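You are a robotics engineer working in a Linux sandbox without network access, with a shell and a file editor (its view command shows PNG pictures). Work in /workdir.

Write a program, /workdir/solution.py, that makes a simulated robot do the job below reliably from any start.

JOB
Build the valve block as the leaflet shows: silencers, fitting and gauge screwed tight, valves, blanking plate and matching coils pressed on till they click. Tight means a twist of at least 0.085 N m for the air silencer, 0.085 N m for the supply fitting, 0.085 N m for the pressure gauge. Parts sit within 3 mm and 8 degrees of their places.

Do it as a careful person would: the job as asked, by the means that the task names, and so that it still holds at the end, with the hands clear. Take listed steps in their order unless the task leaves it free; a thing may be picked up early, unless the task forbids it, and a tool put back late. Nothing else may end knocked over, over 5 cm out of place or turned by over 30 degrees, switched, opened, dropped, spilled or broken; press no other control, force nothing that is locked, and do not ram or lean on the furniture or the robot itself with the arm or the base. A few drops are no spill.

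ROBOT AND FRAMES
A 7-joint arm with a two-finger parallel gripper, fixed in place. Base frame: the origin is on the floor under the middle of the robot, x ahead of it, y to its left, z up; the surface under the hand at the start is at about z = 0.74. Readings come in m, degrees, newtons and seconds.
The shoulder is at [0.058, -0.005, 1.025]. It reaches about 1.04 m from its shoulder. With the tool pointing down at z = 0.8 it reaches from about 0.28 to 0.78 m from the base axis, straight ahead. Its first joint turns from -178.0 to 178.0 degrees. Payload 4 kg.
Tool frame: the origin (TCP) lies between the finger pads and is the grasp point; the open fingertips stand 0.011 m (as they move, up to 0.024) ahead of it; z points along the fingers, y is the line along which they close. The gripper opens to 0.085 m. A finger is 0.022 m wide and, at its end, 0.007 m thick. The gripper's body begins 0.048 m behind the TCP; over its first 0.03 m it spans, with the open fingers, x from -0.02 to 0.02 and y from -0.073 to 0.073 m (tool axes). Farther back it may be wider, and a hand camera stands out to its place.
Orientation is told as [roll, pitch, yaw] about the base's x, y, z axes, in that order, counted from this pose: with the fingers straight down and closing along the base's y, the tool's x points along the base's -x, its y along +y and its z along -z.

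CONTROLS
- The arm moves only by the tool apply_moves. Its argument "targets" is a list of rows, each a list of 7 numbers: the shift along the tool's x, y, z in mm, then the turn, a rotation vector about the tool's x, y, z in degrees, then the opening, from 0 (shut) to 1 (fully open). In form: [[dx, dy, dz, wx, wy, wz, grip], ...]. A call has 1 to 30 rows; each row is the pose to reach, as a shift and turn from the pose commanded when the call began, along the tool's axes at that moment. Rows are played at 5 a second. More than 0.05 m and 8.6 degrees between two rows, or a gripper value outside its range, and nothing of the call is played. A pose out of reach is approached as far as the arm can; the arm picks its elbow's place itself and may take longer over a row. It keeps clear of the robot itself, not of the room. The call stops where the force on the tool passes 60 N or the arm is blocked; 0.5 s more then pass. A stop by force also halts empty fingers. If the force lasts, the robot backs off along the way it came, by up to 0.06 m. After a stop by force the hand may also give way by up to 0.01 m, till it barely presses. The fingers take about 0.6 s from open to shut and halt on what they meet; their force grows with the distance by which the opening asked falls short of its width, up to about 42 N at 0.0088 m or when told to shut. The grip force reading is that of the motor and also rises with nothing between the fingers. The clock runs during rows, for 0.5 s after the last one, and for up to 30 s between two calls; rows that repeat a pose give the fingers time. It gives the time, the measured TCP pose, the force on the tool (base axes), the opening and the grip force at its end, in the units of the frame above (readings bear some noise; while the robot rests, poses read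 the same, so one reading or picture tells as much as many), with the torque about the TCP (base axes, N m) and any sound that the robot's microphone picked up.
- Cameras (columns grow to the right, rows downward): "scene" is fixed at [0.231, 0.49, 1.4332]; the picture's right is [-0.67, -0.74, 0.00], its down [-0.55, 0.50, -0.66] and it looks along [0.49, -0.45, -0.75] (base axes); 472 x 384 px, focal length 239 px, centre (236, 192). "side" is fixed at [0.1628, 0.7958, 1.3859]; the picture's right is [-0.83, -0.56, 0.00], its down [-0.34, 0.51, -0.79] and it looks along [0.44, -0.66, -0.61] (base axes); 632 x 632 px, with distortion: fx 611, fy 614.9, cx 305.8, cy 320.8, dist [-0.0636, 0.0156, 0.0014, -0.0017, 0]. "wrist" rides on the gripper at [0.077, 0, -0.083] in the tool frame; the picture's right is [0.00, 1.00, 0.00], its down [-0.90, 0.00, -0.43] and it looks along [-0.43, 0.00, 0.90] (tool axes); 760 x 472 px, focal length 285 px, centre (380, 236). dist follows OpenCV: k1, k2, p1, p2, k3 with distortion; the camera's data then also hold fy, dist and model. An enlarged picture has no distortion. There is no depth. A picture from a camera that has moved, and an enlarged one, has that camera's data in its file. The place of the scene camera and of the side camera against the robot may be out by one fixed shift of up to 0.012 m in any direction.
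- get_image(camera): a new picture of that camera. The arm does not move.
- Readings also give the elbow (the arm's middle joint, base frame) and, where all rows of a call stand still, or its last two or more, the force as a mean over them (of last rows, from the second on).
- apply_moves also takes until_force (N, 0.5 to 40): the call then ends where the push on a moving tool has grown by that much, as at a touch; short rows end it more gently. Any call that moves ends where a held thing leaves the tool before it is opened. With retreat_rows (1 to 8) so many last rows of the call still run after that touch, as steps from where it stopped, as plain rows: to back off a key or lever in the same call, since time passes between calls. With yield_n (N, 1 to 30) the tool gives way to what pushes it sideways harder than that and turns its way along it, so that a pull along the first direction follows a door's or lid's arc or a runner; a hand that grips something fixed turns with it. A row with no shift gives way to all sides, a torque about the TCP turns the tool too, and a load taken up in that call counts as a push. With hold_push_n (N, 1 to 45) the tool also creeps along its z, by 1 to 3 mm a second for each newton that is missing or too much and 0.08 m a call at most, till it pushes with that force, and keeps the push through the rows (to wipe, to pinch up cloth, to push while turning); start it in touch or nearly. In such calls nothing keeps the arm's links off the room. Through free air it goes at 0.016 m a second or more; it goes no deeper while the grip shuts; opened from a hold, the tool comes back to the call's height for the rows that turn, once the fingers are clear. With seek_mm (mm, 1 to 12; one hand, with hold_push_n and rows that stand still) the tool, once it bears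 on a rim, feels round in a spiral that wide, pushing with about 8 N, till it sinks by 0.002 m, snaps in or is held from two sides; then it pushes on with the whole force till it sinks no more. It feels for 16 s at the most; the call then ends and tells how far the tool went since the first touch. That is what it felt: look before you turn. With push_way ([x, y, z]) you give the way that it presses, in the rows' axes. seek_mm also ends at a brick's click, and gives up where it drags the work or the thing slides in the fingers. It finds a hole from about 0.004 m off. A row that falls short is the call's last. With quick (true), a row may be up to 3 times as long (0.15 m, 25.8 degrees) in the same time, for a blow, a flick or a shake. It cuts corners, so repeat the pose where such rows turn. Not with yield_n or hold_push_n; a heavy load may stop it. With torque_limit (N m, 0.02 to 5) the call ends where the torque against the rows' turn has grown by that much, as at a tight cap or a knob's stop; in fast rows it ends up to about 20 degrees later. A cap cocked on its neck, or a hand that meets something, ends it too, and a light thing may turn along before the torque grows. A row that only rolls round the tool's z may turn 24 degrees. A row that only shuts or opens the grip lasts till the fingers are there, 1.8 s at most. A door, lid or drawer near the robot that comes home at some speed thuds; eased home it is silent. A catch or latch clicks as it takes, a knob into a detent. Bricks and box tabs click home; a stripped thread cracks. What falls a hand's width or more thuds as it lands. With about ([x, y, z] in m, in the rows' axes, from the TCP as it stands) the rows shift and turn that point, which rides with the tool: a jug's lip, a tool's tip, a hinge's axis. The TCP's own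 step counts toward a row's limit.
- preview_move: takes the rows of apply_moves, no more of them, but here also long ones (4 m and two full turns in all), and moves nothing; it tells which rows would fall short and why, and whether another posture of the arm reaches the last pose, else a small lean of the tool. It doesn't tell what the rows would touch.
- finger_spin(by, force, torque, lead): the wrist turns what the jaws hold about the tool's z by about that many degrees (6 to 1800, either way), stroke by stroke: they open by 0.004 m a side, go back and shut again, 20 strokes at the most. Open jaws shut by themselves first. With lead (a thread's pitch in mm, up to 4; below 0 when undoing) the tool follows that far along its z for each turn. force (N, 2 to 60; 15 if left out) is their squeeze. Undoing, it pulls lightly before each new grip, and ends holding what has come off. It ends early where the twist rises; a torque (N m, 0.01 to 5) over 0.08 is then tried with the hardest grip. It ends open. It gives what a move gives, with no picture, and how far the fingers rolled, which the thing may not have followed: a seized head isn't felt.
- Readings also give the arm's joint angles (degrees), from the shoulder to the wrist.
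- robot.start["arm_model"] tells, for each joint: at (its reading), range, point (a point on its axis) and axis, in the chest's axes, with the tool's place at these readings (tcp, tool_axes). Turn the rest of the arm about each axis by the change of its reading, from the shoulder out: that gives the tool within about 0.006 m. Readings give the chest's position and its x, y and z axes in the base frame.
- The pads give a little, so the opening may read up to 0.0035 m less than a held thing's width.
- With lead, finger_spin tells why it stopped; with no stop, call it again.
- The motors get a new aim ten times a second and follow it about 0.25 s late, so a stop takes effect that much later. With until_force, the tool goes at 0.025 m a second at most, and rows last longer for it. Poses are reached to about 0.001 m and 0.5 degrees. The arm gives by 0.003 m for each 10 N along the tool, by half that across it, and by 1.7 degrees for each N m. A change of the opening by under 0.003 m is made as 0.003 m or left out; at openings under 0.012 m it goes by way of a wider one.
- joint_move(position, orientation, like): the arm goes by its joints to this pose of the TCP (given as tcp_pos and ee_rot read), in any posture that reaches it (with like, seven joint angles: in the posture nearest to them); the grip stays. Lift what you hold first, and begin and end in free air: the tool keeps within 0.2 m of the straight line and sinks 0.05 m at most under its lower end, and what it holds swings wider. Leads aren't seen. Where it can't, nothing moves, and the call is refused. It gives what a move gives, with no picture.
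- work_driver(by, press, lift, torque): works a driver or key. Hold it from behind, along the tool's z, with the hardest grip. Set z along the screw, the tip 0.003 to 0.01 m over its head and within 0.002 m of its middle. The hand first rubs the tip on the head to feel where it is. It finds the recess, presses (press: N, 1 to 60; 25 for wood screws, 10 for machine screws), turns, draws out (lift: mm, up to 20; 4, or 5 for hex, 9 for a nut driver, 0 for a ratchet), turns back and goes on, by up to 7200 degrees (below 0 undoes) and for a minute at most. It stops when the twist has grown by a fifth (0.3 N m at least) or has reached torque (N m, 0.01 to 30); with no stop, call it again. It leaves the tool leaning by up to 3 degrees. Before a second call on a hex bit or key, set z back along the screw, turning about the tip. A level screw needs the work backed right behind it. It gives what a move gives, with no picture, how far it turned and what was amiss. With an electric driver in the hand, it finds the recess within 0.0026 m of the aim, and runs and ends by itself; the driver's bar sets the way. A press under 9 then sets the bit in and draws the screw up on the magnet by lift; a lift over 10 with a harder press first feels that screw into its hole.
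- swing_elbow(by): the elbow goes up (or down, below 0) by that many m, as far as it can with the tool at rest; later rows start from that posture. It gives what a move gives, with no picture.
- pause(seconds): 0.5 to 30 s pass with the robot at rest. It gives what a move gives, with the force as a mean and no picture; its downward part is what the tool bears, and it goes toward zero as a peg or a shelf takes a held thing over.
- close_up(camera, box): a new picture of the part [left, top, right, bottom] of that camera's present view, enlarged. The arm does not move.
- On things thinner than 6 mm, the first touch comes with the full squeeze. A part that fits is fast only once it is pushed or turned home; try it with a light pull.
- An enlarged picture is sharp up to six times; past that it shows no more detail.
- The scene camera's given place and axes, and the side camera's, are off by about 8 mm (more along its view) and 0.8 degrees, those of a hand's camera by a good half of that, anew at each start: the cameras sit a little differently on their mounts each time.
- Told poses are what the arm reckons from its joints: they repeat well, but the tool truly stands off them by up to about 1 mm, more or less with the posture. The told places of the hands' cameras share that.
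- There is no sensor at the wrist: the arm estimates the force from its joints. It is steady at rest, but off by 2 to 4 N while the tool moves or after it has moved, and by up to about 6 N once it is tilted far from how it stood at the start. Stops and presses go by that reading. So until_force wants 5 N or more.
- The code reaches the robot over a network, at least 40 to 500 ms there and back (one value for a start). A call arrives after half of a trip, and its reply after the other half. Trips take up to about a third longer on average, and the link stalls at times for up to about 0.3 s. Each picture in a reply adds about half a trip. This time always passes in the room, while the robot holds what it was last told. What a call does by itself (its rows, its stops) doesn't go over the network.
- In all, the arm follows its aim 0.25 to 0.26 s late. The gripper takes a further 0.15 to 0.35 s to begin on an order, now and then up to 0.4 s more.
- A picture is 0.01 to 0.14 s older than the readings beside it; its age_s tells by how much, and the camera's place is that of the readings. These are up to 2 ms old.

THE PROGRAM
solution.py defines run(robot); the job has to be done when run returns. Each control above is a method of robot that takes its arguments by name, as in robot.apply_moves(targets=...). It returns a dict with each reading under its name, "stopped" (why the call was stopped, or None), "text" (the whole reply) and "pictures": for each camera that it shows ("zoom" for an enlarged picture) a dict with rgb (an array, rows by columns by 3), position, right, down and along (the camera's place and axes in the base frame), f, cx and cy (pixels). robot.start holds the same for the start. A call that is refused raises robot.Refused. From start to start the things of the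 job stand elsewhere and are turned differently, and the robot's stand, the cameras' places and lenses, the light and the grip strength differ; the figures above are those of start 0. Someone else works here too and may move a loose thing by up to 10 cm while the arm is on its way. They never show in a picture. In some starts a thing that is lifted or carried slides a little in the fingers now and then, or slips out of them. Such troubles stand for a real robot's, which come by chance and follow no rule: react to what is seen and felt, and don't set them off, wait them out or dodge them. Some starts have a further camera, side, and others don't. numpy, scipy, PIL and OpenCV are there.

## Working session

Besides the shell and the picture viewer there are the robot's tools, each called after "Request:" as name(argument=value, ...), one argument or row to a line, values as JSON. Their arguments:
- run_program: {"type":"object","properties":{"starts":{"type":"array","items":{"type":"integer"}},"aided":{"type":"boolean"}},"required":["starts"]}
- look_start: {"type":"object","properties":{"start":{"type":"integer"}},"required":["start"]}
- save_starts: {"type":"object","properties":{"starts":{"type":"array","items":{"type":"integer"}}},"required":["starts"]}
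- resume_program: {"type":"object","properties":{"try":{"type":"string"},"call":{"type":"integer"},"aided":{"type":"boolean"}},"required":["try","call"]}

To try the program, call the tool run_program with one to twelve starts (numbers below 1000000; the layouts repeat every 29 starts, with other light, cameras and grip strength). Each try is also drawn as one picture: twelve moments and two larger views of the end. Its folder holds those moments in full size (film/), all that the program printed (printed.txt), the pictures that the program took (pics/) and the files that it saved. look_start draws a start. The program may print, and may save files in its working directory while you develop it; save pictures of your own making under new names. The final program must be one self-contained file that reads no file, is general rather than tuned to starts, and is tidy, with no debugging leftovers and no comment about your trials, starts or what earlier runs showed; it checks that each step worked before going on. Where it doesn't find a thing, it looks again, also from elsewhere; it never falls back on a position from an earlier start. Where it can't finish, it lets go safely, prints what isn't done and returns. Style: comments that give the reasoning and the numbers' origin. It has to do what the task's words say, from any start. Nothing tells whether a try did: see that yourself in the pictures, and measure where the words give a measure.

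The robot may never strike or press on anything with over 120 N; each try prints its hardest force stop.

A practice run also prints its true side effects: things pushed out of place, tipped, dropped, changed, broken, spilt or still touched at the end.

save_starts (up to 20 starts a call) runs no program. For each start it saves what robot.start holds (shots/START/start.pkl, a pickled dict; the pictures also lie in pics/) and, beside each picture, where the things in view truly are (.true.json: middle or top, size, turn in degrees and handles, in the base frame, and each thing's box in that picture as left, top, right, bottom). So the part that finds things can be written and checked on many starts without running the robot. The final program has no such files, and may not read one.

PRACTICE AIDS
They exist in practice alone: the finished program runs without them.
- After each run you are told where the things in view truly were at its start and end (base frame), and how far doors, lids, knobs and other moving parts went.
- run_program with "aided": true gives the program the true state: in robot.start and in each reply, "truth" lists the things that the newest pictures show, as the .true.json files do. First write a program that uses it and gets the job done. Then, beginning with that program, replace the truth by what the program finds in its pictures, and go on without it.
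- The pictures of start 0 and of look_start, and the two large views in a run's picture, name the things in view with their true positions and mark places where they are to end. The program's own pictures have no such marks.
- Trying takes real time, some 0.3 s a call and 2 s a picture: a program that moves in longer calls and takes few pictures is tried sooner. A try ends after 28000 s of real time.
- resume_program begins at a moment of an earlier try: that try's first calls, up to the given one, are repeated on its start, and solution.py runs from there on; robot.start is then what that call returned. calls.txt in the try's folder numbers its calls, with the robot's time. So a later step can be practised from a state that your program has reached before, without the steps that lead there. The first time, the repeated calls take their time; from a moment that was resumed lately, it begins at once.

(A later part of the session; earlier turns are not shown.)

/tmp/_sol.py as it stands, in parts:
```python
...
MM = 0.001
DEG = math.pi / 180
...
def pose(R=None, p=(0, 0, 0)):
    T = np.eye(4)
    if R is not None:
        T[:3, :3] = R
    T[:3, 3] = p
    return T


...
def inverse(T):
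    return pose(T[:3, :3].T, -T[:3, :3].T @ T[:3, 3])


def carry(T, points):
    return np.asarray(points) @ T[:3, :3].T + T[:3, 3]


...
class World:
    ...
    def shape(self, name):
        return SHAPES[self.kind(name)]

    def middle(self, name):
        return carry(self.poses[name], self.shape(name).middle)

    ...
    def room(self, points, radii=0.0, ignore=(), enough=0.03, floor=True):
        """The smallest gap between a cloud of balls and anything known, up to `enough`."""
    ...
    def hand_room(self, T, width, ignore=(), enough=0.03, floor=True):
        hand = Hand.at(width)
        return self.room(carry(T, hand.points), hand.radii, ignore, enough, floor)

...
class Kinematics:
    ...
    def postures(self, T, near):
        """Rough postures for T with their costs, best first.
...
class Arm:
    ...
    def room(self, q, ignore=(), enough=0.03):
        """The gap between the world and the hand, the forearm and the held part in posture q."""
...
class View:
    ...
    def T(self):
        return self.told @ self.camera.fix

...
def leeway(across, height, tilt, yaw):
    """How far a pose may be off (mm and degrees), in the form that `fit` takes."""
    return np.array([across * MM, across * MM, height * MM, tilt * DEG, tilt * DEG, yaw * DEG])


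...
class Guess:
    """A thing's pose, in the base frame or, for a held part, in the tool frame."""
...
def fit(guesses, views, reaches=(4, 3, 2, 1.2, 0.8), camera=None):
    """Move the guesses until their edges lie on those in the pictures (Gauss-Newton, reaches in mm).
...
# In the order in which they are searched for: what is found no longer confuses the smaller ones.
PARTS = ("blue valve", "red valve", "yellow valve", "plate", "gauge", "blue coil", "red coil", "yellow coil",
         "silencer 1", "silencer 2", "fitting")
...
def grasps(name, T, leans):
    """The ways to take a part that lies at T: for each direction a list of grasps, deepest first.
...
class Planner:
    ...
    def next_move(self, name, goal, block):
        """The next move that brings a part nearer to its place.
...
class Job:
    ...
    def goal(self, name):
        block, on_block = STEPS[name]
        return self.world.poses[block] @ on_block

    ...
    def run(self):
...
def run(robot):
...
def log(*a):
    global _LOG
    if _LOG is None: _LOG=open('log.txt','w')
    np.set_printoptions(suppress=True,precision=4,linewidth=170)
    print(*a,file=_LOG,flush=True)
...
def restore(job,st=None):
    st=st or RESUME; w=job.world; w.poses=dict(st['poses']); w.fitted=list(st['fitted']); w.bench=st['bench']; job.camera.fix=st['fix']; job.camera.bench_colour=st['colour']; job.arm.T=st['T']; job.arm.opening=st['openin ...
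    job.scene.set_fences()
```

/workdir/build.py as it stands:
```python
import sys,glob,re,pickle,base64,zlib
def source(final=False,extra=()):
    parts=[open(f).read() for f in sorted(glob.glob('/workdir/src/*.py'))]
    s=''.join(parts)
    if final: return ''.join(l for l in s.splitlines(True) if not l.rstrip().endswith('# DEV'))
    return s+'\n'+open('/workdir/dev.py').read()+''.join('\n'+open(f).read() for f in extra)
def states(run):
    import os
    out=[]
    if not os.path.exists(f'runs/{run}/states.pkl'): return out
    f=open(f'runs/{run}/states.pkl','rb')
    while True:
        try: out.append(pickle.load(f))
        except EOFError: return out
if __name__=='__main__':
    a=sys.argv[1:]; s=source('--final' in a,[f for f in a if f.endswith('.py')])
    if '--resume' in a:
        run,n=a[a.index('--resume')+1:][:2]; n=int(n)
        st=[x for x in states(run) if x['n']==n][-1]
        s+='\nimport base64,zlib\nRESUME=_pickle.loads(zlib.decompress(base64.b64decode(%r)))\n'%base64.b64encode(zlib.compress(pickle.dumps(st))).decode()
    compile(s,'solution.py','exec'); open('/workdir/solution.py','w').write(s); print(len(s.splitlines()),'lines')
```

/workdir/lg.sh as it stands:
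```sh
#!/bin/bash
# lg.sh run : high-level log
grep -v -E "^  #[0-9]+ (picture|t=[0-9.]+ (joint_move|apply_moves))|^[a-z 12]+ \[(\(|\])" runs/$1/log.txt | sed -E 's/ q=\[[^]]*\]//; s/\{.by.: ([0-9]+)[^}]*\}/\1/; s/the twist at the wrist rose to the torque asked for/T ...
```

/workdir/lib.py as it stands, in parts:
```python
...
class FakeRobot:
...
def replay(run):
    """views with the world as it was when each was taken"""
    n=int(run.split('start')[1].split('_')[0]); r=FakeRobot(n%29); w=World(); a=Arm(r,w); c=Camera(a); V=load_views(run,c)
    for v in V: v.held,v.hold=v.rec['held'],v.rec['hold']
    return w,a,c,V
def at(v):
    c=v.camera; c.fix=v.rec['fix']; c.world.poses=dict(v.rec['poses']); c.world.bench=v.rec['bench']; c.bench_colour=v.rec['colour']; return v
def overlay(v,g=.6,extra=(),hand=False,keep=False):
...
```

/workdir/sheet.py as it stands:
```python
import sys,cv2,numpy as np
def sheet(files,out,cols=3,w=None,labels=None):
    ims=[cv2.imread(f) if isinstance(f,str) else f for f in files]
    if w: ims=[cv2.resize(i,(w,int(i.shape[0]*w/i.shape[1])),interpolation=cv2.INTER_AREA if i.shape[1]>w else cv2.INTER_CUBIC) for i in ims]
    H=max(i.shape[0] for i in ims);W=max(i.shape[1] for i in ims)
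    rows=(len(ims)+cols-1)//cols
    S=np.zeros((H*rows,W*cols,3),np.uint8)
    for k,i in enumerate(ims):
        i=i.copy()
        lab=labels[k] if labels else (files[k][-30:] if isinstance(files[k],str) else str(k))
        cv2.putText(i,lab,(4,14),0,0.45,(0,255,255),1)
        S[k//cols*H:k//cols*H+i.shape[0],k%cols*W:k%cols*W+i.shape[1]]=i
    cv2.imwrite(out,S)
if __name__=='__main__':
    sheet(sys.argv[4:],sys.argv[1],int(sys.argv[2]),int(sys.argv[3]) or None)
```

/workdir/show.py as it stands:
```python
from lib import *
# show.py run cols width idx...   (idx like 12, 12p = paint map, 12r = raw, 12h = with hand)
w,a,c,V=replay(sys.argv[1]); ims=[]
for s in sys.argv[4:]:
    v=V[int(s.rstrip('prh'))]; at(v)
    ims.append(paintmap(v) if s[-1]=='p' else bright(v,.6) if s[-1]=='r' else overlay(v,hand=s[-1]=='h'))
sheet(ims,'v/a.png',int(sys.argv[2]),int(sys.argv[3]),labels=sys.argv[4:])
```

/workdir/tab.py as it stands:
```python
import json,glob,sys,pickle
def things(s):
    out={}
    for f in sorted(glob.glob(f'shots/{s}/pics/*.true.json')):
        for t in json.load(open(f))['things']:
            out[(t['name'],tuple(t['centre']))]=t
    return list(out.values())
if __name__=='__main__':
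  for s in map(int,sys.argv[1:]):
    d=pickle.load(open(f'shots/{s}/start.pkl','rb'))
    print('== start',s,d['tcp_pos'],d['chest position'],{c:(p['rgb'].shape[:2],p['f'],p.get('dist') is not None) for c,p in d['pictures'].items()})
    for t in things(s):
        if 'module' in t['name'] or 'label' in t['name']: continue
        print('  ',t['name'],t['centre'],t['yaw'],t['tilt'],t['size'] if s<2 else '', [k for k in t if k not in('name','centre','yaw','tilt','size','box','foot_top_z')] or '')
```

```bash
cd /workdir && grep -E "^  #355 " runs/012_start0/log.txt | cut -c250-900; grep -n "snap\|click" runs/012_start0/log.txt | sed -E 's/ q=\[[^]]*\]//' | cut -c1-260; python3 show.py 012_start0 2 760 74 74r
```

```text
, 70, -15, 56, -30, 72, -59] the tool went since the first touch: [-0.0006, 0.0056, -0.0081] | stopped in row 3: it sank and bears again, or is held from two sides; the commanded pose is now the measured one
557:  #416 t=1227.1 apply_moves 6  p=[0.6263, 0.1746, 0.8042] r=[0.6, 0.3, -47.0] F=[-6.1, -2.9, 15.4] w=20.0 gf=41.8 err[0.5 0.4 9.9] heard: snap
618:  #461 t=1317.5 apply_moves 6  p=[0.6553, 0.2025, 0.8055] r=[0.2, -0.3, 132.8] F=[-2.6, -2.0, 12.9] w=20.0 gf=42.0 err[-0.1  0.2 10.7] heard: snap
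700:  #519 t=1421.9 apply_moves 1  p=[0.6801, 0.2349, 0.7952] r=[-0.2, -0.3, 43.3] F=[-5.5, -0.4, 13.8] w=76.0 gf=41.6 err[ 0.5  0.4 -4.2] heard: snap
834:  #611 t=1593.9 apply_moves 3 {'hold_push_n': 10, 'seek_mm': 4, 'push_way': [-0.026176948307873153, -0.013957395848656282, 0.999559882387449]} p=[0.7145, 0.2598, 0.7982] r=[1.7, 1.2, 132.9] F=[-0.6, 0.4, -0.5] w=20.0 gf=41.5 err[ 0.8  1.5 -8.2] the tool we
```

View /workdir/v/a.png

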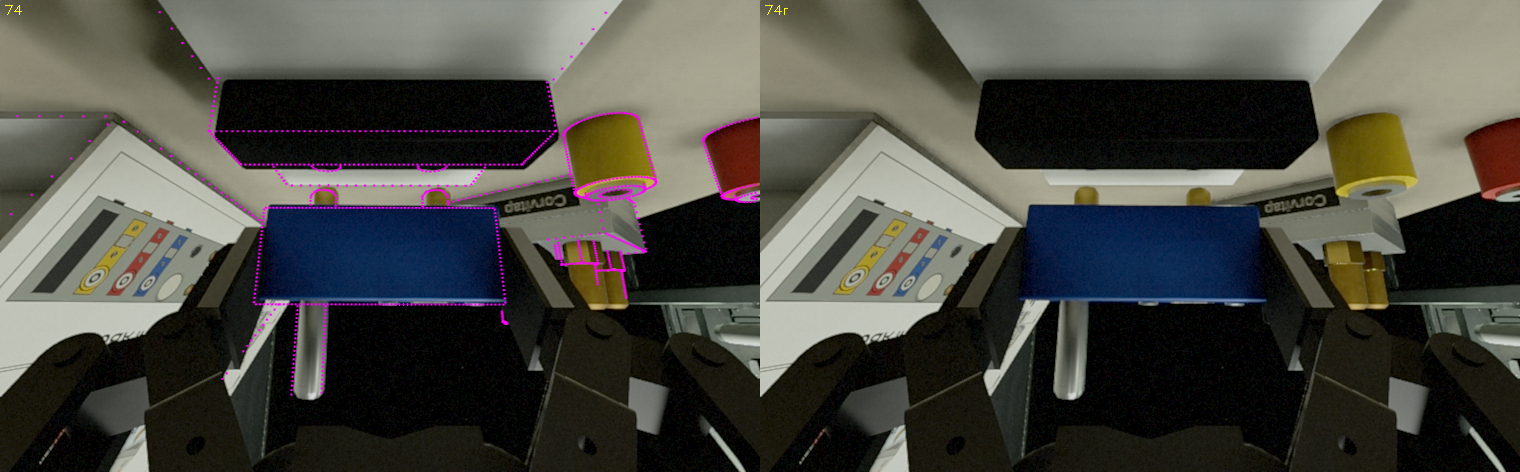

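```bash
cd /workdir && sed -n '/checkpoint 490/,/checkpoint 581/p' runs/012_start0/log.txt | grep -v picture | sed -E 's/ q=\[[^]]*\]//; s/the force on the tool changed by as much as was asked/FORCE/; s/, .push_way.*\]\}/}/; s/; the commanded pose.*//; s/ gf=[0-9.]+//; s/ t=[0-9.]+//; s/ +/ /g' | cut -c1-230 | sed -n '12,75p'
```

```text
 #500 apply_moves 1 p=[0.6765, -0.1142, 0.8003] r=[-0.4, 0.2, 89.9] F=[0.7, 0.1, -1.5] w=85.1 err[-0.4 -0.1 0.2] 
 #501 apply_moves 1 {'until_force': 10} p=[0.6766, -0.1142, 0.7772] r=[-0.3, 0.2, 89.9] F=[0.4, 1.0, 0.2] w=85.1 err[-0.4 -0. -0.4] 
 #502 apply_moves 4 p=[0.6774, -0.1142, 0.7786] r=[-0.5, 0.0, 89.9] F=[0.6, 0.3, 2.3] w=76.0 err[ 0.4 -0. 1. ] 
 #503 apply_moves 3 p=[0.6767, -0.1143, 0.8073] r=[-0.3, -0.1, 90.0] F=[1.6, 0.8, -0.8] w=76.0 err[-0.3 -0.1 -0.3] 
 #504 joint_move p=[0.677, -0.1143, 0.9084] r=[-0.3, -0.1, 90.0] F=[1.8, -0.2, -3.2] w=76.0 err[-0.2 -0.1 0.5] 
 #505 joint_move p=[0.6788, 0.0595, 0.9083] r=[0.1, 0.0, 65.9] F=[0.9, -2.3, -0.9] w=76.0 err[ 0.3 -0.2 0.4] 
 #506 joint_move p=[0.6797, 0.234, 0.9078] r=[-0.1, -0.1, 43.0] F=[0.6, -1.2, -2.3] w=76.0 err[-0.1 0.4 -0.1] 
 #507 joint_move p=[0.6795, 0.2333, 0.8148] r=[0.0, -0.1, 43.0] F=[1.1, 1.2, -2.1] w=76.0 err[-0.3 -0.3 -0.3] 
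hold yellow valve 0.95 0.86 [-0.3 1. 0.5] [-0.3 -0.3 0.2]
block manifold 0.96 0.1 [-0.4 2.2 0.1 0. -0. 0. ]
 #509 apply_moves 1 p=[0.6798, 0.2341, 0.808] r=[-0.4, 0.3, 43.5] F=[0.8, 0.6, -0.7] w=76.0 err[-0.1 -0.8 0.4] 
 #510 apply_moves 1 {'until_force': 7} p=[0.6804, 0.2345, 0.8027] r=[-0.3, 0.3, 43.3] F=[0.4, 0.4, 2.0] w=76.0 err[ 0.5 -0.4 7.6] stopped in row 1: FORCE
lowered yellow valve manifold 7.1
 #511 apply_moves 6 p=[0.6798, 0.2349, 0.7992] r=[-0.5, 0.1, 43.1] F=[-5.2, -4.5, 19.7] w=76.0 err[-0.1 0. 14.1] 
pressed yellow valve 3.5 [-5.2 -4.5 19.7] 0
 #512 apply_moves 1 p=[0.6798, 0.2349, 0.7992] r=[-0.5, 0.2, 43.1] F=[3.1, -1.9, 0.8] w=76.0 err[-0.1 0. 0. ] 
 #513 apply_moves 2 p=[0.6792, 0.2354, 0.8151] r=[-0.3, 0.3, 43.3] F=[2.2, -0.5, -2.2] w=76.0 err[-0.7 0.5 -0.5] 
 #514 joint_move p=[0.6802, 0.2327, 0.8156] r=[-0.3, 0.3, 43.3] F=[0.6, 0.4, -2.3] w=76.0 err[-0.1 -0. 0. ] 
hold yellow valve 0.92 0.85 [-0.2 0.1 0. ] [0.2 0.6 0.1]
block manifold 0.98 0.1 [-0.6 2. 0. 0. -0. -0. ]
 #516 apply_moves 1 p=[0.6801, 0.2341, 0.8081] r=[-0.3, -0.3, 43.3] F=[0.2, 0.4, -1.5] w=76.0 err[ 0.5 -0.4 0.5] 
 #517 apply_moves 1 {'until_force': 7} p=[0.68, 0.2345, 0.8027] r=[-0.3, -0.2, 43.2] F=[-1.1, -0.1, 0.9] w=76.0 err[0.4 0. 7.6] stopped in row 1: FORCE
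lowered yellow valve manifold 7.1
 #518 apply_moves 6 p=[0.6798, 0.2348, 0.7994] r=[-0.4, -0.6, 43.2] F=[-7.5, -1.3, 17.7] w=76.0 err[ 0.2 0.3 14.3] 
pressed yellow valve 3.8 [-7.5 -1.3 17.7] 0
 #519 apply_moves 1 p=[0.6801, 0.2349, 0.7952] r=[-0.2, -0.3, 43.3] F=[-5.5, -0.4, 13.8] w=76.0 err[ 0.5 0.4 -4.2] heard: snap
 #520 apply_moves 4 p=[0.68, 0.2349, 0.7953] r=[-0.3, -0.2, 43.2] F=[-0.5, -0.2, -0.2] w=85.1 err[ 0.4 0.4 -4.1] 
 #521 apply_moves 2 p=[0.6785, 0.2335, 0.8302] r=[0.2, -0.2, 43.7] F=[-0.7, -1.3, -0.3] w=85.1 err[ -0.9 -0.9 -14.2] 
 #522 apply_moves 1 p=[0.68, 0.2351, 0.8445] r=[-0.3, -0.3, 43.2] F=[0.0, -1.0, -0.9] w=85.1 err[0.6 0.7 0.1] 
sits yellow valve 1 0.83 0.21 [-0.3 1.8 0.1 0. -0. 0.1] 0.97 1.0 [ 0.5 0.1 -0.3] 0.7
== checkpoint 523 plate
 #524 joint_move p=[0.6791, 0.235, 0.8742] r=[-0.2, -0.2, 43.2] F=[0.7, -1.7, -2.2] w=85.1 err[-0.3 -0.2 -0.1] 
 #525 joint_move p=[0.6785, 0.1385, 0.9174] r=[-1.9, 3.4, 66.9] F=[0.2, 0.1, -0.5] w=85.1 err[-0.2 0.2 -0.1] 
 #526 joint_move p=[0.6782, 0.041, 0.9902] r=[0.2, 8.0, 89.9] F=[1.0, -0.5, -1.6] w=85.1 err[ 0.3 -0.4 -0.4] 
 #528 joint_move p=[0.6417, 0.1405, 0.9319] r=[18.9, 32.2, 130.5] F=[0.3, -0.6, -1.9] w=85.1 err[-0.2 0.5 -0.4] 
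plate [(0.91, 1.0, [0.677, -0.023, 0.758], 0), (0.91, 0.99, [0.677, -0.023, 0.758], 0)]
== at plate [ 0.6769 -0.0227 0.7579] 0
== move plate -> manifold cost 1.5 lean 0 w 0.02 [0.7091 0.2609 0.7635]
 #530 apply_moves 4 p=[0.6416, 0.1405, 0.9319] r=[18.9, 32.2, 130.4] F=[0.2, -0.6, -1.9] w=32.3 err[-0.3 0.5 -0.4] 
 #531 joint_move p=[0.6632, 0.0589, 0.8799] r=[17.4, 5.0, 155.6] F=[1.4, -1.6, -0.8] w=32.3 err[0.4 0.1 0.2] 
 #532 joint_move p=[0.6837, -0.0226, 0.8275] r=[0.3, 0.2, 179.7] F=[2.1, -1.2, 0.0] w=32.3 err[-0. -0.3 0.2] 
pre-grasp plate 1.0 0.9 [-0.5 -1.3 -0.2 0. -0. -0. ]
 #534 apply_moves 1 p=[0.6835, -0.0238, 0.8049] r=[0.4, 0.3, 179.7] F=[1.1, -1.1, 1.2] w=32.3 err[ 0.2 -0. 0.3] 
 #535 apply_moves 1 {'until_force': 10} p=[0.6831, -0.0236, 0.7817] r=[0.4, 0.2, 179.7] F=[1.1, -0.3, 0.8] w=32.3 err[-0.2 0.3 -0.4] 
 #536 apply_moves 4 p=[0.683, -0.0232, 0.7822] r=[0.3, 0.1, -180.0] F=[1.8, 0.2, 1.7] w=20.0 err[-0.3 0.7 0.1] 
 #537 apply_moves 3 p=[0.683, -0.0237, 0.8124] r=[0.4, 0.2, -180.0] F=[1.0, -0.5, 1.0] w=20.0 err[-0.3 0.2 0.3] 
 #538 joint_move p=[0.6826, -0.024, 0.9129] r=[0.4, 0.2, -180.0] F=[1.7, -0.1, -0.3] w=20.0 err[-0.4 0.3 0.5] 
 #539 joint_move p=[0.6979, 0.116, 0.9122] r=[0.2, 0.1, 156.6] F=[2.3, -0.6, 0.5] w=20.0 err[-0.5 0.3 -0.2] 
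 #540 joint_move p=[0.7134, 0.2565, 0.9118] r=[0.2, 0.2, 133.1] F=[2.0, -2.4, 0.0] w=20.0 err[-0.3 0.7 -0.5] 
 #541 joint_move p=[0.7141, 0.2561, 0.8196] r=[-0.1, 0.1, 133.1] F=[2.2, -1.9, -0.5] w=20.0 err[ 0.3 0.3 -0.3] 
hold plate 0.96 0.83 [-0.6 1. 0.6] [ 0.7 -0.6 0.1]
block manifold 0.72 0.15 [-1.3 0.7 0. 0. 0. 0. ]
 #543 apply_moves 1 p=[0.7138, 0.2577, 0.8127] r=[0.4, 0.7, 133.2] F=[3.6, -1.9, 0.1] w=20.0 err[0.2 0.5 0.2] 
 #544 apply_moves 1 {'until_force': 7} p=[0.7132, 0.2583, 0.8004] r=[0.4, 0.6, 133.2] F=[2.6, -1.3, 1.1] w=20.0 err[-0.4 1.1 0.4] 
lowered plate manifold -0.1
 #545 apply_moves 5 p=[0.7133, 0.2583, 0.8001] r=[0.1, 0.4, 133.2] F=[-1.7, -1.9, 12.8] w=20.0 err[-0.3 1.1 10.1] 
pressed plate -0.4 [-1.7 -1.9 12.8] 0
 #546 apply_moves 1 p=[0.7129, 0.2579, 0.8004] r=[0.3, 0.5, 133.2] F=[2.0, 0.5, 0.9] w=20.0 err[-0.7 0.7 0.3] 
 #547 apply_moves 2 p=[0.7133, 0.2573, 0.821] r=[0.7, 0.8, 133.0] F=[2.8, -1.4, -1.5] w=20.0 err[-0.3 0.1 0.5] 
 #548 joint_move p=[0.715, 0.2564, 0.8197] r=[0.9, 0.7, 133.0] F=[2.6, -1.6, -1.0] w=20.0 err[ 0. -0.1 -0.8] 
hold plate 0.98 0.83 [-0.4 0.1 0.7] [-0.1 -0.9 0.1]
block manifold 0.69 0.15 [-1.1 0.5 0. 0. 0. -0. ]
 #550 apply_moves 1 p=[0.7142, 0.2569, 0.8144] r=[0.2, 1.6, 133.0] F=[2.9, -0.7, 0.6] w=20.0 err[ 0.3 -0.2 1. ] 
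 #551 apply_moves 1 {'until_force': 7} p=[0.714, 0.2572, 0.8075] r=[0.3, 1.5, 133.0] F=[1.5, -1.4, 1.6] w=20.0 err[0.1 0.1 6.6] stopped in row 1: FORCE
```

```bash
cd /workdir && cat > lg2.sh <<'EOF'
#!/bin/bash
# lg2.sh run from to : call-level log between call numbers
awk -v a=$2 -v b=$3 '{ if ($1 ~ /^#[0-9]+$/) n=substr($1,2)+0; if (n>=a && n<=b) print }' runs/$1/log.txt | grep -v -E "^  #[0-9]+ picture|^[a-z 12]+ \[(\(|\])" | sed -E 's/ q=\[[^]]*\]//; s/the force on the tool changed by as much as was asked/FORCE/; s/, .push_way.*\]\}/}/; s/; the commanded pose.*//; s/ gf=[0-9.]+//; s/apply_moves/am/; s/joint_move/jm/; s/ +/ /g' | cut -c1-${4:-260}
EOF
chmod +x lg2.sh; ./lg2.sh 012_start0 552 557; ./lg2.sh 012_start0 598 618 330
```

```text
 #552 t=1484.0 am 6 p=[0.7147, 0.2571, 0.8072] r=[0.4, 0.9, 133.6] F=[-3.5, -3.8, 19.9] w=20.0 err[ 0.8 0. 16.3] 
pressed plate 5.9 [-3.5 -3.8 19.9] 0
 #553 t=1485.1 am 1 p=[0.7144, 0.2573, 0.8072] r=[0.3, 1.8, 133.3] F=[-4.5, -4.4, 19.5] w=20.0 err[0.5 0.2 0. ] 
 #554 t=1486.3 am 1 p=[0.7144, 0.2574, 0.8072] r=[0.3, 2.0, 133.1] F=[-1.8, -2.8, 12.3] w=20.0 err[ 0.5 0.3 -6.2] 
 #555 t=1487.8 am 1 {'until_force': 7} p=[0.7143, 0.2571, 0.807] r=[0.7, 2.3, 133.0] F=[0.9, -1.7, 0.9] w=20.0 err[0.4 0. 6.1] stopped in row 1: FORCE
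lowered plate manifold 5.5
 #556 t=1493.0 am 3 {'hold_push_n': 10, 'seek_mm': 4} p=[0.713, 0.2588, 0.8] r=[0.8, 2.1, 133.1] F=[0.0, -1.7, 0.1] w=20.0 err[-1.3 1.7 -7. ] the tool went since the first touch: [-0.0001, 0.0021, -0.0068] | stopped in row 3: it sank and bears again, or is hel
felt -1.4 [-0.8 1.4]
 #557 t=1494.8 am 4 p=[0.7131, 0.2584, 0.7997] r=[0.2, 1.5, 132.9] F=[-3.9, -3.7, 10.6] w=20.0 err[-0. -0. 8.8] 
pressed plate -1.7 [-3.9 -3.7 10.6] 0
 #598 t=1568.6 am 1 p=[0.7135, 0.2577, 0.8119] r=[0.9, 0.7, 132.8] F=[1.4, -1.1, -0.9] w=20.0 err[-0.4 0.2 -0.3] 
 #599 t=1570.0 am 1 {'until_force': 7} p=[0.7128, 0.2582, 0.7999] r=[0.9, 0.6, 132.9] F=[0.4, -1.3, 2.1] w=20.0 err[-1.1 0.7 0.2] 
lowered plate manifold -0.3
 #600 t=1571.9 am 5 p=[0.7135, 0.2587, 0.7996] r=[0.7, 0.5, 132.9] F=[-4.3, -2.6, 14.0] w=20.0 err[-0.4 1.2 9.9] 
pressed plate -0.6 [-4.3 -2.6 14. ] 0
 #601 t=1573.1 am 1 p=[0.7132, 0.2585, 0.7998] r=[0.8, 0.5, 132.8] F=[0.8, 0.0, 1.6] w=20.0 err[-0.7 1. 0.2] 
 #602 t=1574.5 am 2 p=[0.7134, 0.2576, 0.8204] r=[0.8, 0.8, 132.8] F=[0.3, -1.0, -2.6] w=20.0 err[-0.5 0.1 0.2] 
 #603 t=1575.6 jm p=[0.7145, 0.2567, 0.8202] r=[0.9, 0.7, 132.8] F=[0.5, -0.7, -2.2] w=20.0 err[-0.4 -0.1 0. ] 
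hold plate 0.99 0.83 [-0.3 0. 0.4] [-0. -0.4 0.1]
block manifold 0.78 0.15 [-0.9 0.7 0. 0. 0. -0. ]
 #605 t=1577.5 am 1 p=[0.7142, 0.2577, 0.8122] r=[0.8, 1.2, 132.8] F=[2.1, -1.6, -0.9] w=20.0 err[ 0.1 0.2 -0.4] 
 #606 t=1579.2 am 1 {'until_force': 7} p=[0.7146, 0.2576, 0.8067] r=[0.9, 1.2, 132.8] F=[0.9, -1.4, 0.6] w=20.0 err[0.5 0.1 6.6] stopped in row 1: FORCE
lowered plate manifold 6.1
 #607 t=1581.5 am 6 p=[0.7147, 0.2575, 0.8066] r=[0.3, 0.9, 133.3] F=[-3.0, -3.9, 18.6] w=20.0 err[ 0.6 0. 16.5] 
pressed plate 6.0 [-3. -3.9 18.6] 0
 #608 t=1582.6 am 1 p=[0.7149, 0.2577, 0.8065] r=[0.7, 1.0, 133.1] F=[-3.3, -4.0, 19.3] w=20.0 err[ 0.8 0.2 -0.1] 
 #609 t=1583.7 am 1 p=[0.7148, 0.2578, 0.8066] r=[0.6, 1.2, 132.9] F=[0.5, -1.9, 12.1] w=20.0 err[ 0.7 0.3 -6. ] 
 #610 t=1585.2 am 1 {'until_force': 7} p=[0.7137, 0.2583, 0.8064] r=[0.8, 1.5, 133.0] F=[1.4, -1.5, -1.1] w=20.0 err[-0.4 0.8 6.3] stopped in row 1: FORCE
lowered plate manifold 5.8
 #611 t=1593.9 am 3 {'hold_push_n': 10, 'seek_mm': 4} p=[0.7145, 0.2598, 0.7982] r=[1.7, 1.2, 132.9] F=[-0.6, 0.4, -0.5] w=20.0 err[ 0.8 1.5 -8.2] the tool went since the first touch: [0.0016, 0.0013, -0.0011] | heard: snap | stopped in row 3: it sank and bears again, or is held from two sides
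felt -2.4 [0. 1.9]
 #612 t=1595.6 am 4 p=[0.7142, 0.2595, 0.7982] r=[0.9, 1.2, 133.0] F=[-1.3, 0.1, 7.4] w=20.0 err[0.1 0.1 8.1] 
pressed plate -2.4 [-1.3 0.1 7.4] 0
 #613 t=1596.7 am 1 p=[0.7142, 0.2595, 0.7981] r=[0.9, 1.2, 133.0] F=[-1.2, 1.2, 6.6] w=20.0 err[ 0.1 0.1 -0.1] 
 #614 t=1598.1 am 2 p=[0.7114, 0.2583, 0.7983] r=[1.2, 1.2, 133.1] F=[1.8, 2.2, -10.6] w=20.0 err[ -2.7 -1.1 -22.3] 
 #615 t=1599.4 jm p=[0.7109, 0.2567, 0.7985] r=[1.7, 1.0, 132.9] F=[0.8, 2.7, -12.5] w=20.0 err[ -4. -0.1 -22.1] 
TROUBLE stopped on the way: None
 #616 t=1601.4 am 3 p=[0.7053, 0.2523, 0.7986] r=[3.0, 0.4, 133.2] F=[-1.0, -1.4, -2.5] w=20.3 err[ -5.6 -4.4 -29.9] stops so far: 1 | stopped in row 3: the arm was blocked
 #617 t=1603.5 am 3 p=[0.7042, 0.2536, 0.7986] r=[2.9, 0.4, 133.4] F=[-1.1, -3.1, -4.3] w=20.3 err[ -6.7 -3.1 -29.9] stops so far: 2 | stopped in row 3: the arm was blocked
 #618 t=1605.3 jm p=[0.6925, 0.2492, 0.7987] r=[5.5, -0.7, 133.6] F=[5.3, 1.0, -12.2] w=20.8 err[-12. -4. -60.1] stops so far: 2
```

```bash
cd /workdir && grep -E "^  #(542|549|508|523) picture" runs/012_start0/log.txt; python3 tab.py 0 | grep -i -E "plate|manifold"; python3 - <<'EOF'
from lib import *
import tab
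for t in tab.things(0):
    if 'plate' in t['name'] or 'blue' in t['name']: print(t)
w,a,c,V=replay('012_start0')
idx={v.rec['n']:i for i,v in enumerate(V)}
ims=[overlay(V[idx[n]],g=.5) for n in (542,508)]
sheet(ims,'v/a.png',2,760,labels=['542','508'])
EOF
```

```text
  #508 picture 102 f=346.0 real=1083
  #523 picture 104 f=609.0 real=1104
  #542 picture 108 f=404.2 real=1131
  #549 picture 109 f=406.6 real=1142
   valve manifold [0.631, 0.19, 0.756] 46.0 0 [0.26, 0.093, 0.032] 
   blanking plate [0.678, -0.022, 0.759] -90.0 0 [0.02, 0.076, 0.024] 
{'name': 'blue valve', 'centre': [0.743, -0.219, 0.75], 'size': [0.02, 0.076, 0.065], 'yaw': -105.0, 'tilt': 90, 'foot_top_z': [0.74, 0.76], 'box': [410, 313, 449, 355]}
{'name': 'blanking plate', 'centre': [0.678, -0.022, 0.759], 'size': [0.02, 0.076, 0.024], 'yaw': -90.0, 'tilt': 0, 'foot_top_z': [0.747, 0.771], 'box': [546, 287, 572, 329]}
{'name': 'blue solenoid coil', 'centre': [0.563, -0.062, 0.753], 'size': [0.025, 0.025, 0.026], 'yaw': -53.0, 'tilt': 0, 'foot_top_z': [0.74, 0.766], 'box': [533, 230, 559, 253]}
{'name': 'blue module box', 'centre': [0.393, -0.485, 0.753], 'size': [0.098, 0.048, 0.026], 'yaw': -92.0, 'tilt': 0, 'foot_top_z': [0.74, 0.766], 'box': [172, 89, 273, 137]}
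```

View /workdir/v/a.png

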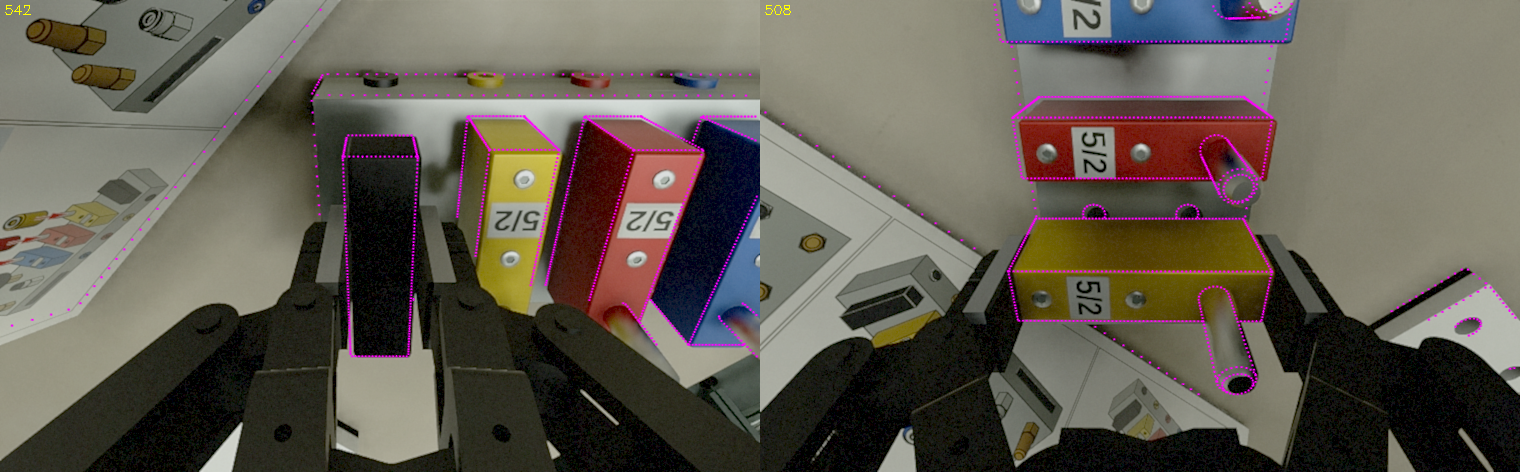

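```bash
cd /workdir && python3 - <<'EOF'
from lib import *
w,a,c,V=replay('012_start0')
idx={v.rec['n']:i for i,v in enumerate(V)}
v=at(V[idx[542]]); a.held,a.hold=v.held,v.hold
M=w.poses['manifold']
for reaches in ((3,2,1.2,.8),(5,4,3,2,1.2,.8)):
    g=Guess('manifold',M,leeway(1.5,.2,.05,.3)); fit([g],[v],reaches); print(g.support,g.seen,(inverse(M)@g.T)[:3,3]/MM,g.moved[5]/DEG)
for n in ('yellow valve','red valve'):
    h=Guess(n,w.poses[n],leeway(3,.2,.05,1)); fit([h],[v],(3,2,1.2,.8)); print(n,h.support,h.seen,(inverse(w.poses[n])@h.T)[:3,3]/MM,h.moved[5]/DEG)
im=overlay(v,g=.5,extra=[g])
im=cv2.resize(im[50:260,280:600],None,fx=4,fy=4,interpolation=cv2.INTER_CUBIC); cv2.imwrite('v/a.png',im)
EOF
```

```text
0.7207871713990976 0.14418604651361816 [-0.4976  1.4429  0.004 ] 0.005974998741912454
0.7212977255589307 0.14418604651361816 [-0.502   1.4448  0.004 ] 0.006211550275612922
yellow valve 0.935731440005654 0.4323308270698033 [-0.8484  1.3282  0.0462] -0.2446320321008309
red valve 0.969726921530509 0.6513409961699183 [-0.9206  1.2666  0.0229] -0.21768619469078768
```

View /workdir/v/a.png

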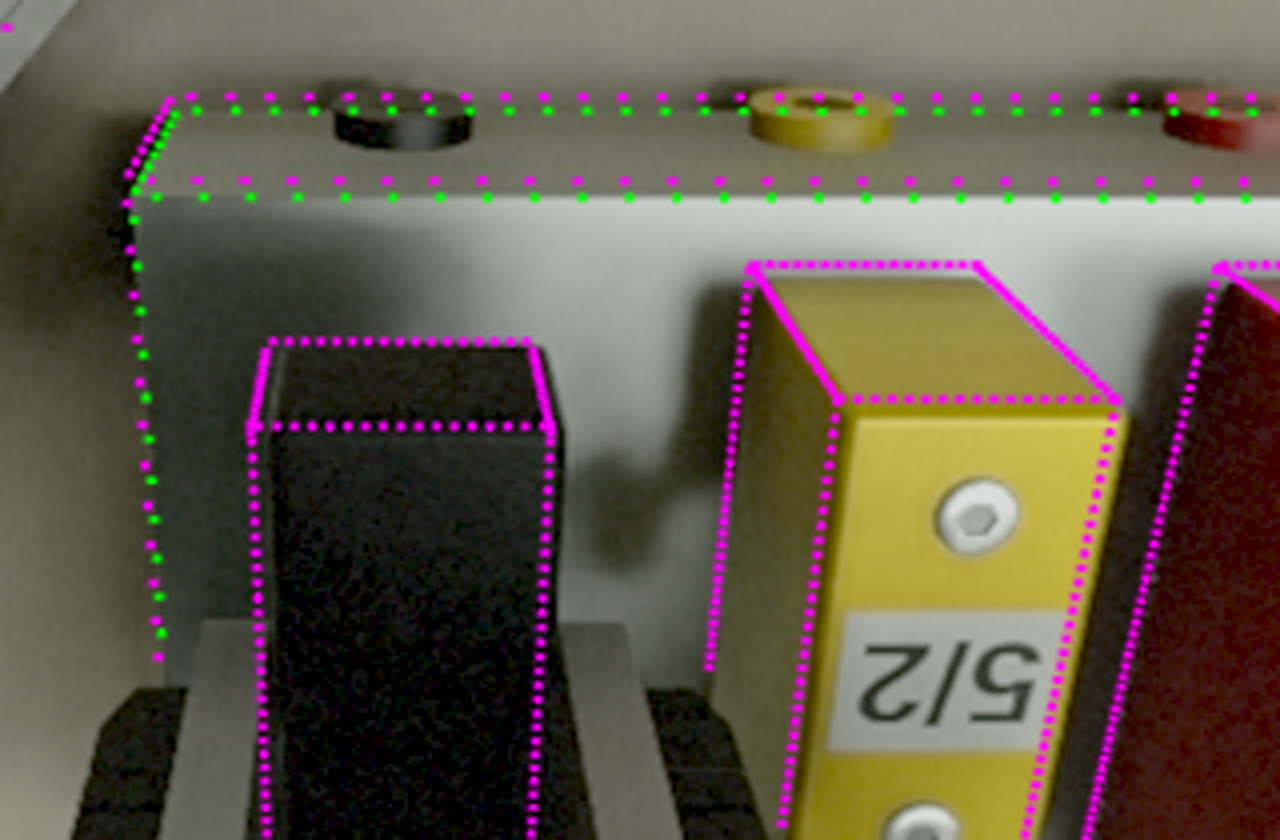

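```bash
cd /workdir && grep -E "^hold" runs/012_start14/log.txt | cut -c1-100; ./lg.sh 012_start14 150 | sed -n '/checkpoint.*gauge/,$p' | head -16; echo; ./lg.sh 012_start26 150 | sed -n '/checkpoint.*red valve/,$p' | head -42
```

```text
hold silencer 1 1.0 0.45 [-0.5  0.2 -1. ] [-0.1  1.1 -0.2]
hold silencer 1 0.99 0.52 [0.3 0.2 0.6] [ 0.7  0.2 -0. ]
hold silencer 2 0.99 0.46 [-0.3  0.3 -0.6] [-0.1  1.  -0.2]
hold silencer 2 1.0 0.61 [ 0.3  0.3 -0.6] [ 0.1 -0.6 -0. ]
hold fitting 1.0 0.54 [-0.5  0.3  3. ] [0.  1.3 0. ]
== checkpoint 191 gauge
== at gauge [0.6703 0.3108 0.7596] 90
== move gauge -> None cost 0.8 lean 105 w 0.04 [0.4414 0.4274 0.76 ]
pre-grasp gauge 0.01 1.0 [ 0.2 0. -0. -0. -0. 0.1]
TROUBLE the gauge is not as it was
== checkpoint 199 gauge
== at gauge [0.7518 0.2864 0.7597] 90
TROUBLE there is no room to take the gauge
== checkpoint 212 gauge
== at gauge [0.752 0.2864 0.7597] 90
TROUBLE there is no room to take the gauge
== checkpoint 253 gauge
== at gauge [0.7519 0.2863 0.7597] 90
TROUBLE there is no room to take the gauge
== checkpoint 257 gauge
== at gauge [0.7516 0.2864 0.7597] 90

== checkpoint 375 red valve
== at red valve [ 0.5076 -0.3224 0.7497] 90
== move red valve -> valve holder cost 2.6 lean 45 w 0.076 [ 0.6281 -0.0769 0.747 ]
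pre-grasp red valve 0.13 1.0 [ 0.6 -0.7 0.1 -0. -0. 0.2]
TROUBLE the red valve is not as it was
== checkpoint 385 red valve
== at red valve [ 0.5815 -0.2841 0.7495] 90
== move red valve -> valve holder cost 2.5 lean 52 w 0.076 [ 0.6281 -0.0769 0.747 ]
pre-grasp red valve 0.99 1.0 [ 0.5 0.2 0.4 -0.2 0. -0. ]
hold red valve 0.99 0.9 [-0.2 0.5 0.5] [ 0.2 -0.5 -0.1]
block valve holder 0.96 0.16 [-0.7 -0.2 -0. -0. 0. 0.1]
lowered red valve valve holder -0.4
== checkpoint 415 red valve
== move red valve -> manifold cost 0.9 lean 0 w 0.076 [0.6316 0.0938 0.7639]
pre-grasp red valve 1.0 1.0 [-0.4 -0.7 -0.1 -0.1 0.1 -0. ]
hold red valve 0.93 0.87 [0.8 0.7 0.9] [0.3 0. 0.1]
block manifold 0.96 0.28 [ 0.4 -0.2 0. -0. -0. 0. ]
lowered red valve manifold 6.7
pressed red valve -0.3 [-2. -0.4 18.9] 1
sits red valve 1 1.0 0.36 [ 0.4 -0.2 -0.1 0. -0. 0.1] 0.96 1.0 [ 0.3 -0.3 -0.1] 0.1
== checkpoint 435 yellow valve
== at yellow valve [0.5083 0.1205 0.7496] 90
== move yellow valve -> valve holder cost 3.5 lean 52 w 0.076 [ 0.6281 -0.1229 0.747 ]
TROUBLE out of reach
== checkpoint 441 yellow valve
== at yellow valve [0.5082 0.1205 0.7496] 90
== move yellow valve -> valve holder cost 3.5 lean 52 w 0.076 [ 0.6281 -0.1229 0.747 ]
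TROUBLE out of reach
== checkpoint 446 yellow valve
== at yellow valve [0.5082 0.1204 0.7494] 90
== move yellow valve -> valve holder cost 3.5 lean 52 w 0.076 [ 0.6281 -0.1229 0.747 ]
TROUBLE out of reach
== checkpoint 480 yellow valve
== at yellow valve [0.5078 0.1208 0.7496] 90
== move yellow valve -> valve holder cost 3.5 lean 52 w 0.076 [ 0.6281 -0.1229 0.747 ]
TROUBLE out of reach
== checkpoint 486 yellow valve
== at yellow valve [0.5077 0.121 0.7496] 90
== move yellow valve -> valve holder cost 3.5 lean 52 w 0.076 [ 0.6281 -0.1229 0.747 ]
TROUBLE out of reach
== checkpoint 491 yellow valve
== at yellow valve [0.5077 0.1211 0.7498] 90
```

```bash
cd /workdir && cat >> lib.py <<'EOF'
import build as _b
def job_at(run,n):
    """a Job restored at a checkpoint, without a robot"""
    st=[x for x in _b.states(run) if x['n']==n][-1]
    s=int(run.split('start')[1].split('_')[0]); r=FakeRobot(s%29); r.start={**r.start,**{k:v for k,v in st['start'].items() if k!='pictures'}}
    j=Job(r); restore(j,st); j.arm.q=st['q']; j.arm.width=st['opening']; return j
def views_near(run,*ns):
    w,a,c,V=replay(run); idx={v.rec['n']:v for v in V}
    return [idx[min(k for k in idx if k>=n)] for n in ns]
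EOF
python3 - <<'EOF'
from lib import *
j=job_at('012_start26',441); n='yellow valve'
m=j.planner.next_move(n,j.goal(n),'manifold'); print(np.degrees(m.pick).round(), np.degrees(m.place).round(), np.degrees([j.arm.kin.low,j.arm.kin.high]).round())
tool=j.world.poses[n]@m.grasp.tool; print(tool.round(3))
vs=views_near('012_start14',208,210)+views_near('012_start26',443)
sheet([overlay(v) for v in vs],'v/a.png',3,560)
EOF
```

```text
[  3.  45.  -0. 136.  31. -39.   1.] [-38.  78. -15.  43. -28.  91. -52.] [[-168. -119. -168.    4. -168. -110. -168.]
 [ 168.  119.  168.  138.  168.  110.  168.]]
[[ 0.649  0.565  0.509  0.51 ]
 [ 0.446 -0.825  0.346  0.122]
 [ 0.616  0.002 -0.788  0.762]
 [ 0.     0.     0.     1.   ]]
```

View /workdir/v/a.png

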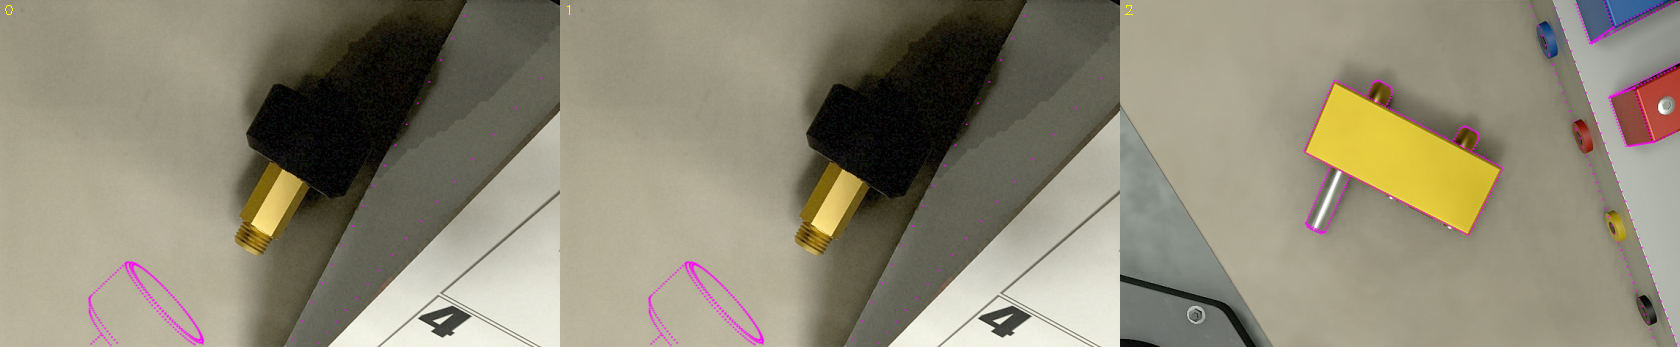

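```bash
cd /workdir && python3 - <<'EOF'
from lib import *
j=job_at('012_start14',212); n='gauge'; w=j.world; T=w.poses[n]
L=w.poses['leaflet']; print('in leaflet frame',carry(inverse(L),w.middle(n)), (inverse(L)@T)[:3,2].round(2))
print('room of part',w.room(carry(T,w.shape(n).skin),0,[n],floor=False))
for d in grasps(n,T,(90,)):
    g=d[0]; tool=T@g.tool
    print(round(g.width/MM), (inverse(L)@tool)[:3,2].round(2),(inverse(L)@tool)[:3,0].round(2), [round(w.hand_room(T@x.tool,x.width,[n],floor=False)/MM) for x in d][::3], round(w.hand_room(tool,g.width,list(w.poses))/MM), bool(j.arm.kin.postures(tool,j.arm.q)))
print({k:(np.linalg.norm(w.middle(k)-w.middle(n))).round(3) for k in w.poses})
EOF
```

```text
in leaflet frame [-0.2398  0.0939  0.0196] [0.07 1.   0.  ]
room of part 0.008178286981969901
40 [ 0.  0. -1.] [0.07 1.   0.  ] [-41, -38] 3 False
40 [ 0.  0. -1.] [-0.07 -1.   -0.  ] [-41, -40] 14 False
40 [ 0.34 -0.02 -0.94] [0.07 1.   0.  ] [-11, -9] 2 False
40 [ 0.34 -0.02 -0.94] [-0.07 -1.   -0.  ] [-11, -9] 5 False
40 [-0.34  0.02 -0.94] [0.07 1.   0.  ] [-59, -56] 4 True
40 [-0.34  0.02 -0.94] [-0.07 -1.   -0.  ] [-58, -58] 5 True
52 [ 0.  0. -1.] [-1.    0.07 -0.  ] [-27, -24] 14 False
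52 [ 0.  0. -1.] [ 1.   -0.07  0.  ] [-20, -17] 14 False
52 [ 0.34 -0.02 -0.94] [-0.94  0.06 -0.34] [10, 10] 10 False
52 [ 0.34 -0.02 -0.94] [ 0.94 -0.06  0.34] [-10, -6] 10 False
52 [-0.34  0.02 -0.94] [-0.94  0.06  0.34] [-40, -37] 10 True
52 [-0.34  0.02 -0.94] [ 0.94 -0.06 -0.34] [-40, -37] 10 True
52 [ 0.57 -0.04 -0.82] [-0.82  0.06 -0.57] [19, 19] 7 False
52 [ 0.57 -0.04 -0.82] [ 0.82 -0.06  0.57] [14, 14] 7 False
52 [-0.57  0.04 -0.82] [-0.82  0.06  0.57] [-53, -49] 7 True
52 [-0.57  0.04 -0.82] [ 0.82 -0.06 -0.57] [-56, -53] 7 True
52 [ 0.76 -0.05 -0.64] [-0.64  0.04 -0.77] [20, 20] 5 False
52 [ 0.76 -0.05 -0.64] [ 0.64 -0.04  0.77] [20, 20] 5 False
52 [-0.76  0.05 -0.64] [-0.64  0.04  0.77] [-60, -58] 5 True
52 [-0.76  0.05 -0.64] [ 0.64 -0.04 -0.77] [-69, -70] 5 True
{'manifold': np.float64(0.312), 'fitting holder': np.float64(0.21), 'valve holder': np.float64(0.559), 'leaflet': np.float64(0.265), 'blue valve': np.float64(0.751), 'red valve': np.float64(0.648), 'yellow valve': np.float64(0.534), 'plate': np.float64(0.382), 'gauge': np.float64(0.0), 'blue coil': np.float64(0.495), 'red coil': np.float64(0.683), 'yellow coil': np.float64(0.653), 'silencer 1': np.float64(0.209), 'silencer 2': np.float64(0.247), 'fitting': np.float64(0.281)}
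```

```bash
cd /workdir && grep -h REFUSED runs/*/log.txt | sed -E 's/([0-9]\.[0-9]{2})[0-9]+/\1/g' | cut -c1-260; grep -h -o "heard: [a-z ,]*" runs/*/log.txt | sort | uniq -c; ./lg2.sh 012_start0 476 482 | cut -c1-150;  grep -E "^  #(47[6-9]|48[0-3]) " runs/012_start0/log.txt | grep -o "q=\[[^]]*\]"; nproc; free -g | head -2
```

```text
REFUSED joint_move {'position': [0.60, -0.21, 0.85], 'orientation': [24.06, 13.19, -142.05], 'like': [-34.12, 37.15, -19.70, 104.86, 49.80, 17.84, 11.12]} it found no way there; nothing moved
      6 heard: snap
      1 heard: snap 
 #476 t=1345.9 am 1 p=[0.8509, -0.0802, 0.7802] r=[0.1, -38.0, 5.7] F=[1.2, 0.1, 1.4] w=85.1 err[0.1 0.5 0.8] 
 #477 t=1347.7 am 1 {'until_force': 10} p=[0.8644, -0.0795, 0.7612] r=[0.0, -38.0, 5.7] F=[1.2, -0.6, -0.3] w=85.1 err[-0.1 -0.3 -0.4] 
 #478 t=1349.9 am 4 p=[0.8641, -0.0796, 0.762] r=[0.1, -38.1, 5.7] F=[1.2, -0.5, -0.4] w=76.0 err[-0.4 -0.4 0.4] 
 #479 t=1351.4 am 3 p=[0.8646, -0.0789, 0.7916] r=[0.1, -38.0, 5.7] F=[0.5, -0.2, -2.2] w=76.0 err[ 0.1 0.3 -0. ] 
TROUBLE no free way for the arm
 #480 t=1353.0 am 3 p=[0.8647, -0.0793, 0.8213] r=[0.1, -38.0, 5.7] F=[0.1, -1.1, -2.7] w=76.0 err[ 0.2 -0.1 -0.3] 
 #481 t=1354.8 am 3 p=[0.8648, -0.0797, 0.8517] r=[0.1, -38.1, 5.7] F=[1.2, -0.6, -3.0] w=76.0 err[ 0.3 -0.5 0.1] 
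 #482 t=1356.6 jm p=[0.865, -0.0796, 0.9168] r=[0.1, -38.0, 5.7] F=[-0.6, -0.1, -2.9] w=76.0 err[ 0.2 -0.2 0.1] 
q=[-2, 62, 15, 69, -62, 22, -116]
q=[-2, 65, 15, 65, -62, 23, -117]
q=[-2, 65, 15, 66, -62, 23, -117]
q=[-1, 62, 18, 66, -60, 26, -121]
q=[0, 60, 21, 65, -58, 29, -124]
q=[1, 58, 23, 64, -56, 32, -127]
q=[3, 54, 28, 61, -52, 39, -134]
q=[9, 44, 23, 68, -7, 64, -118]
2
               total        used        free      shared  buff/cache   available
Mem:               3           0           3           0           0           3
```

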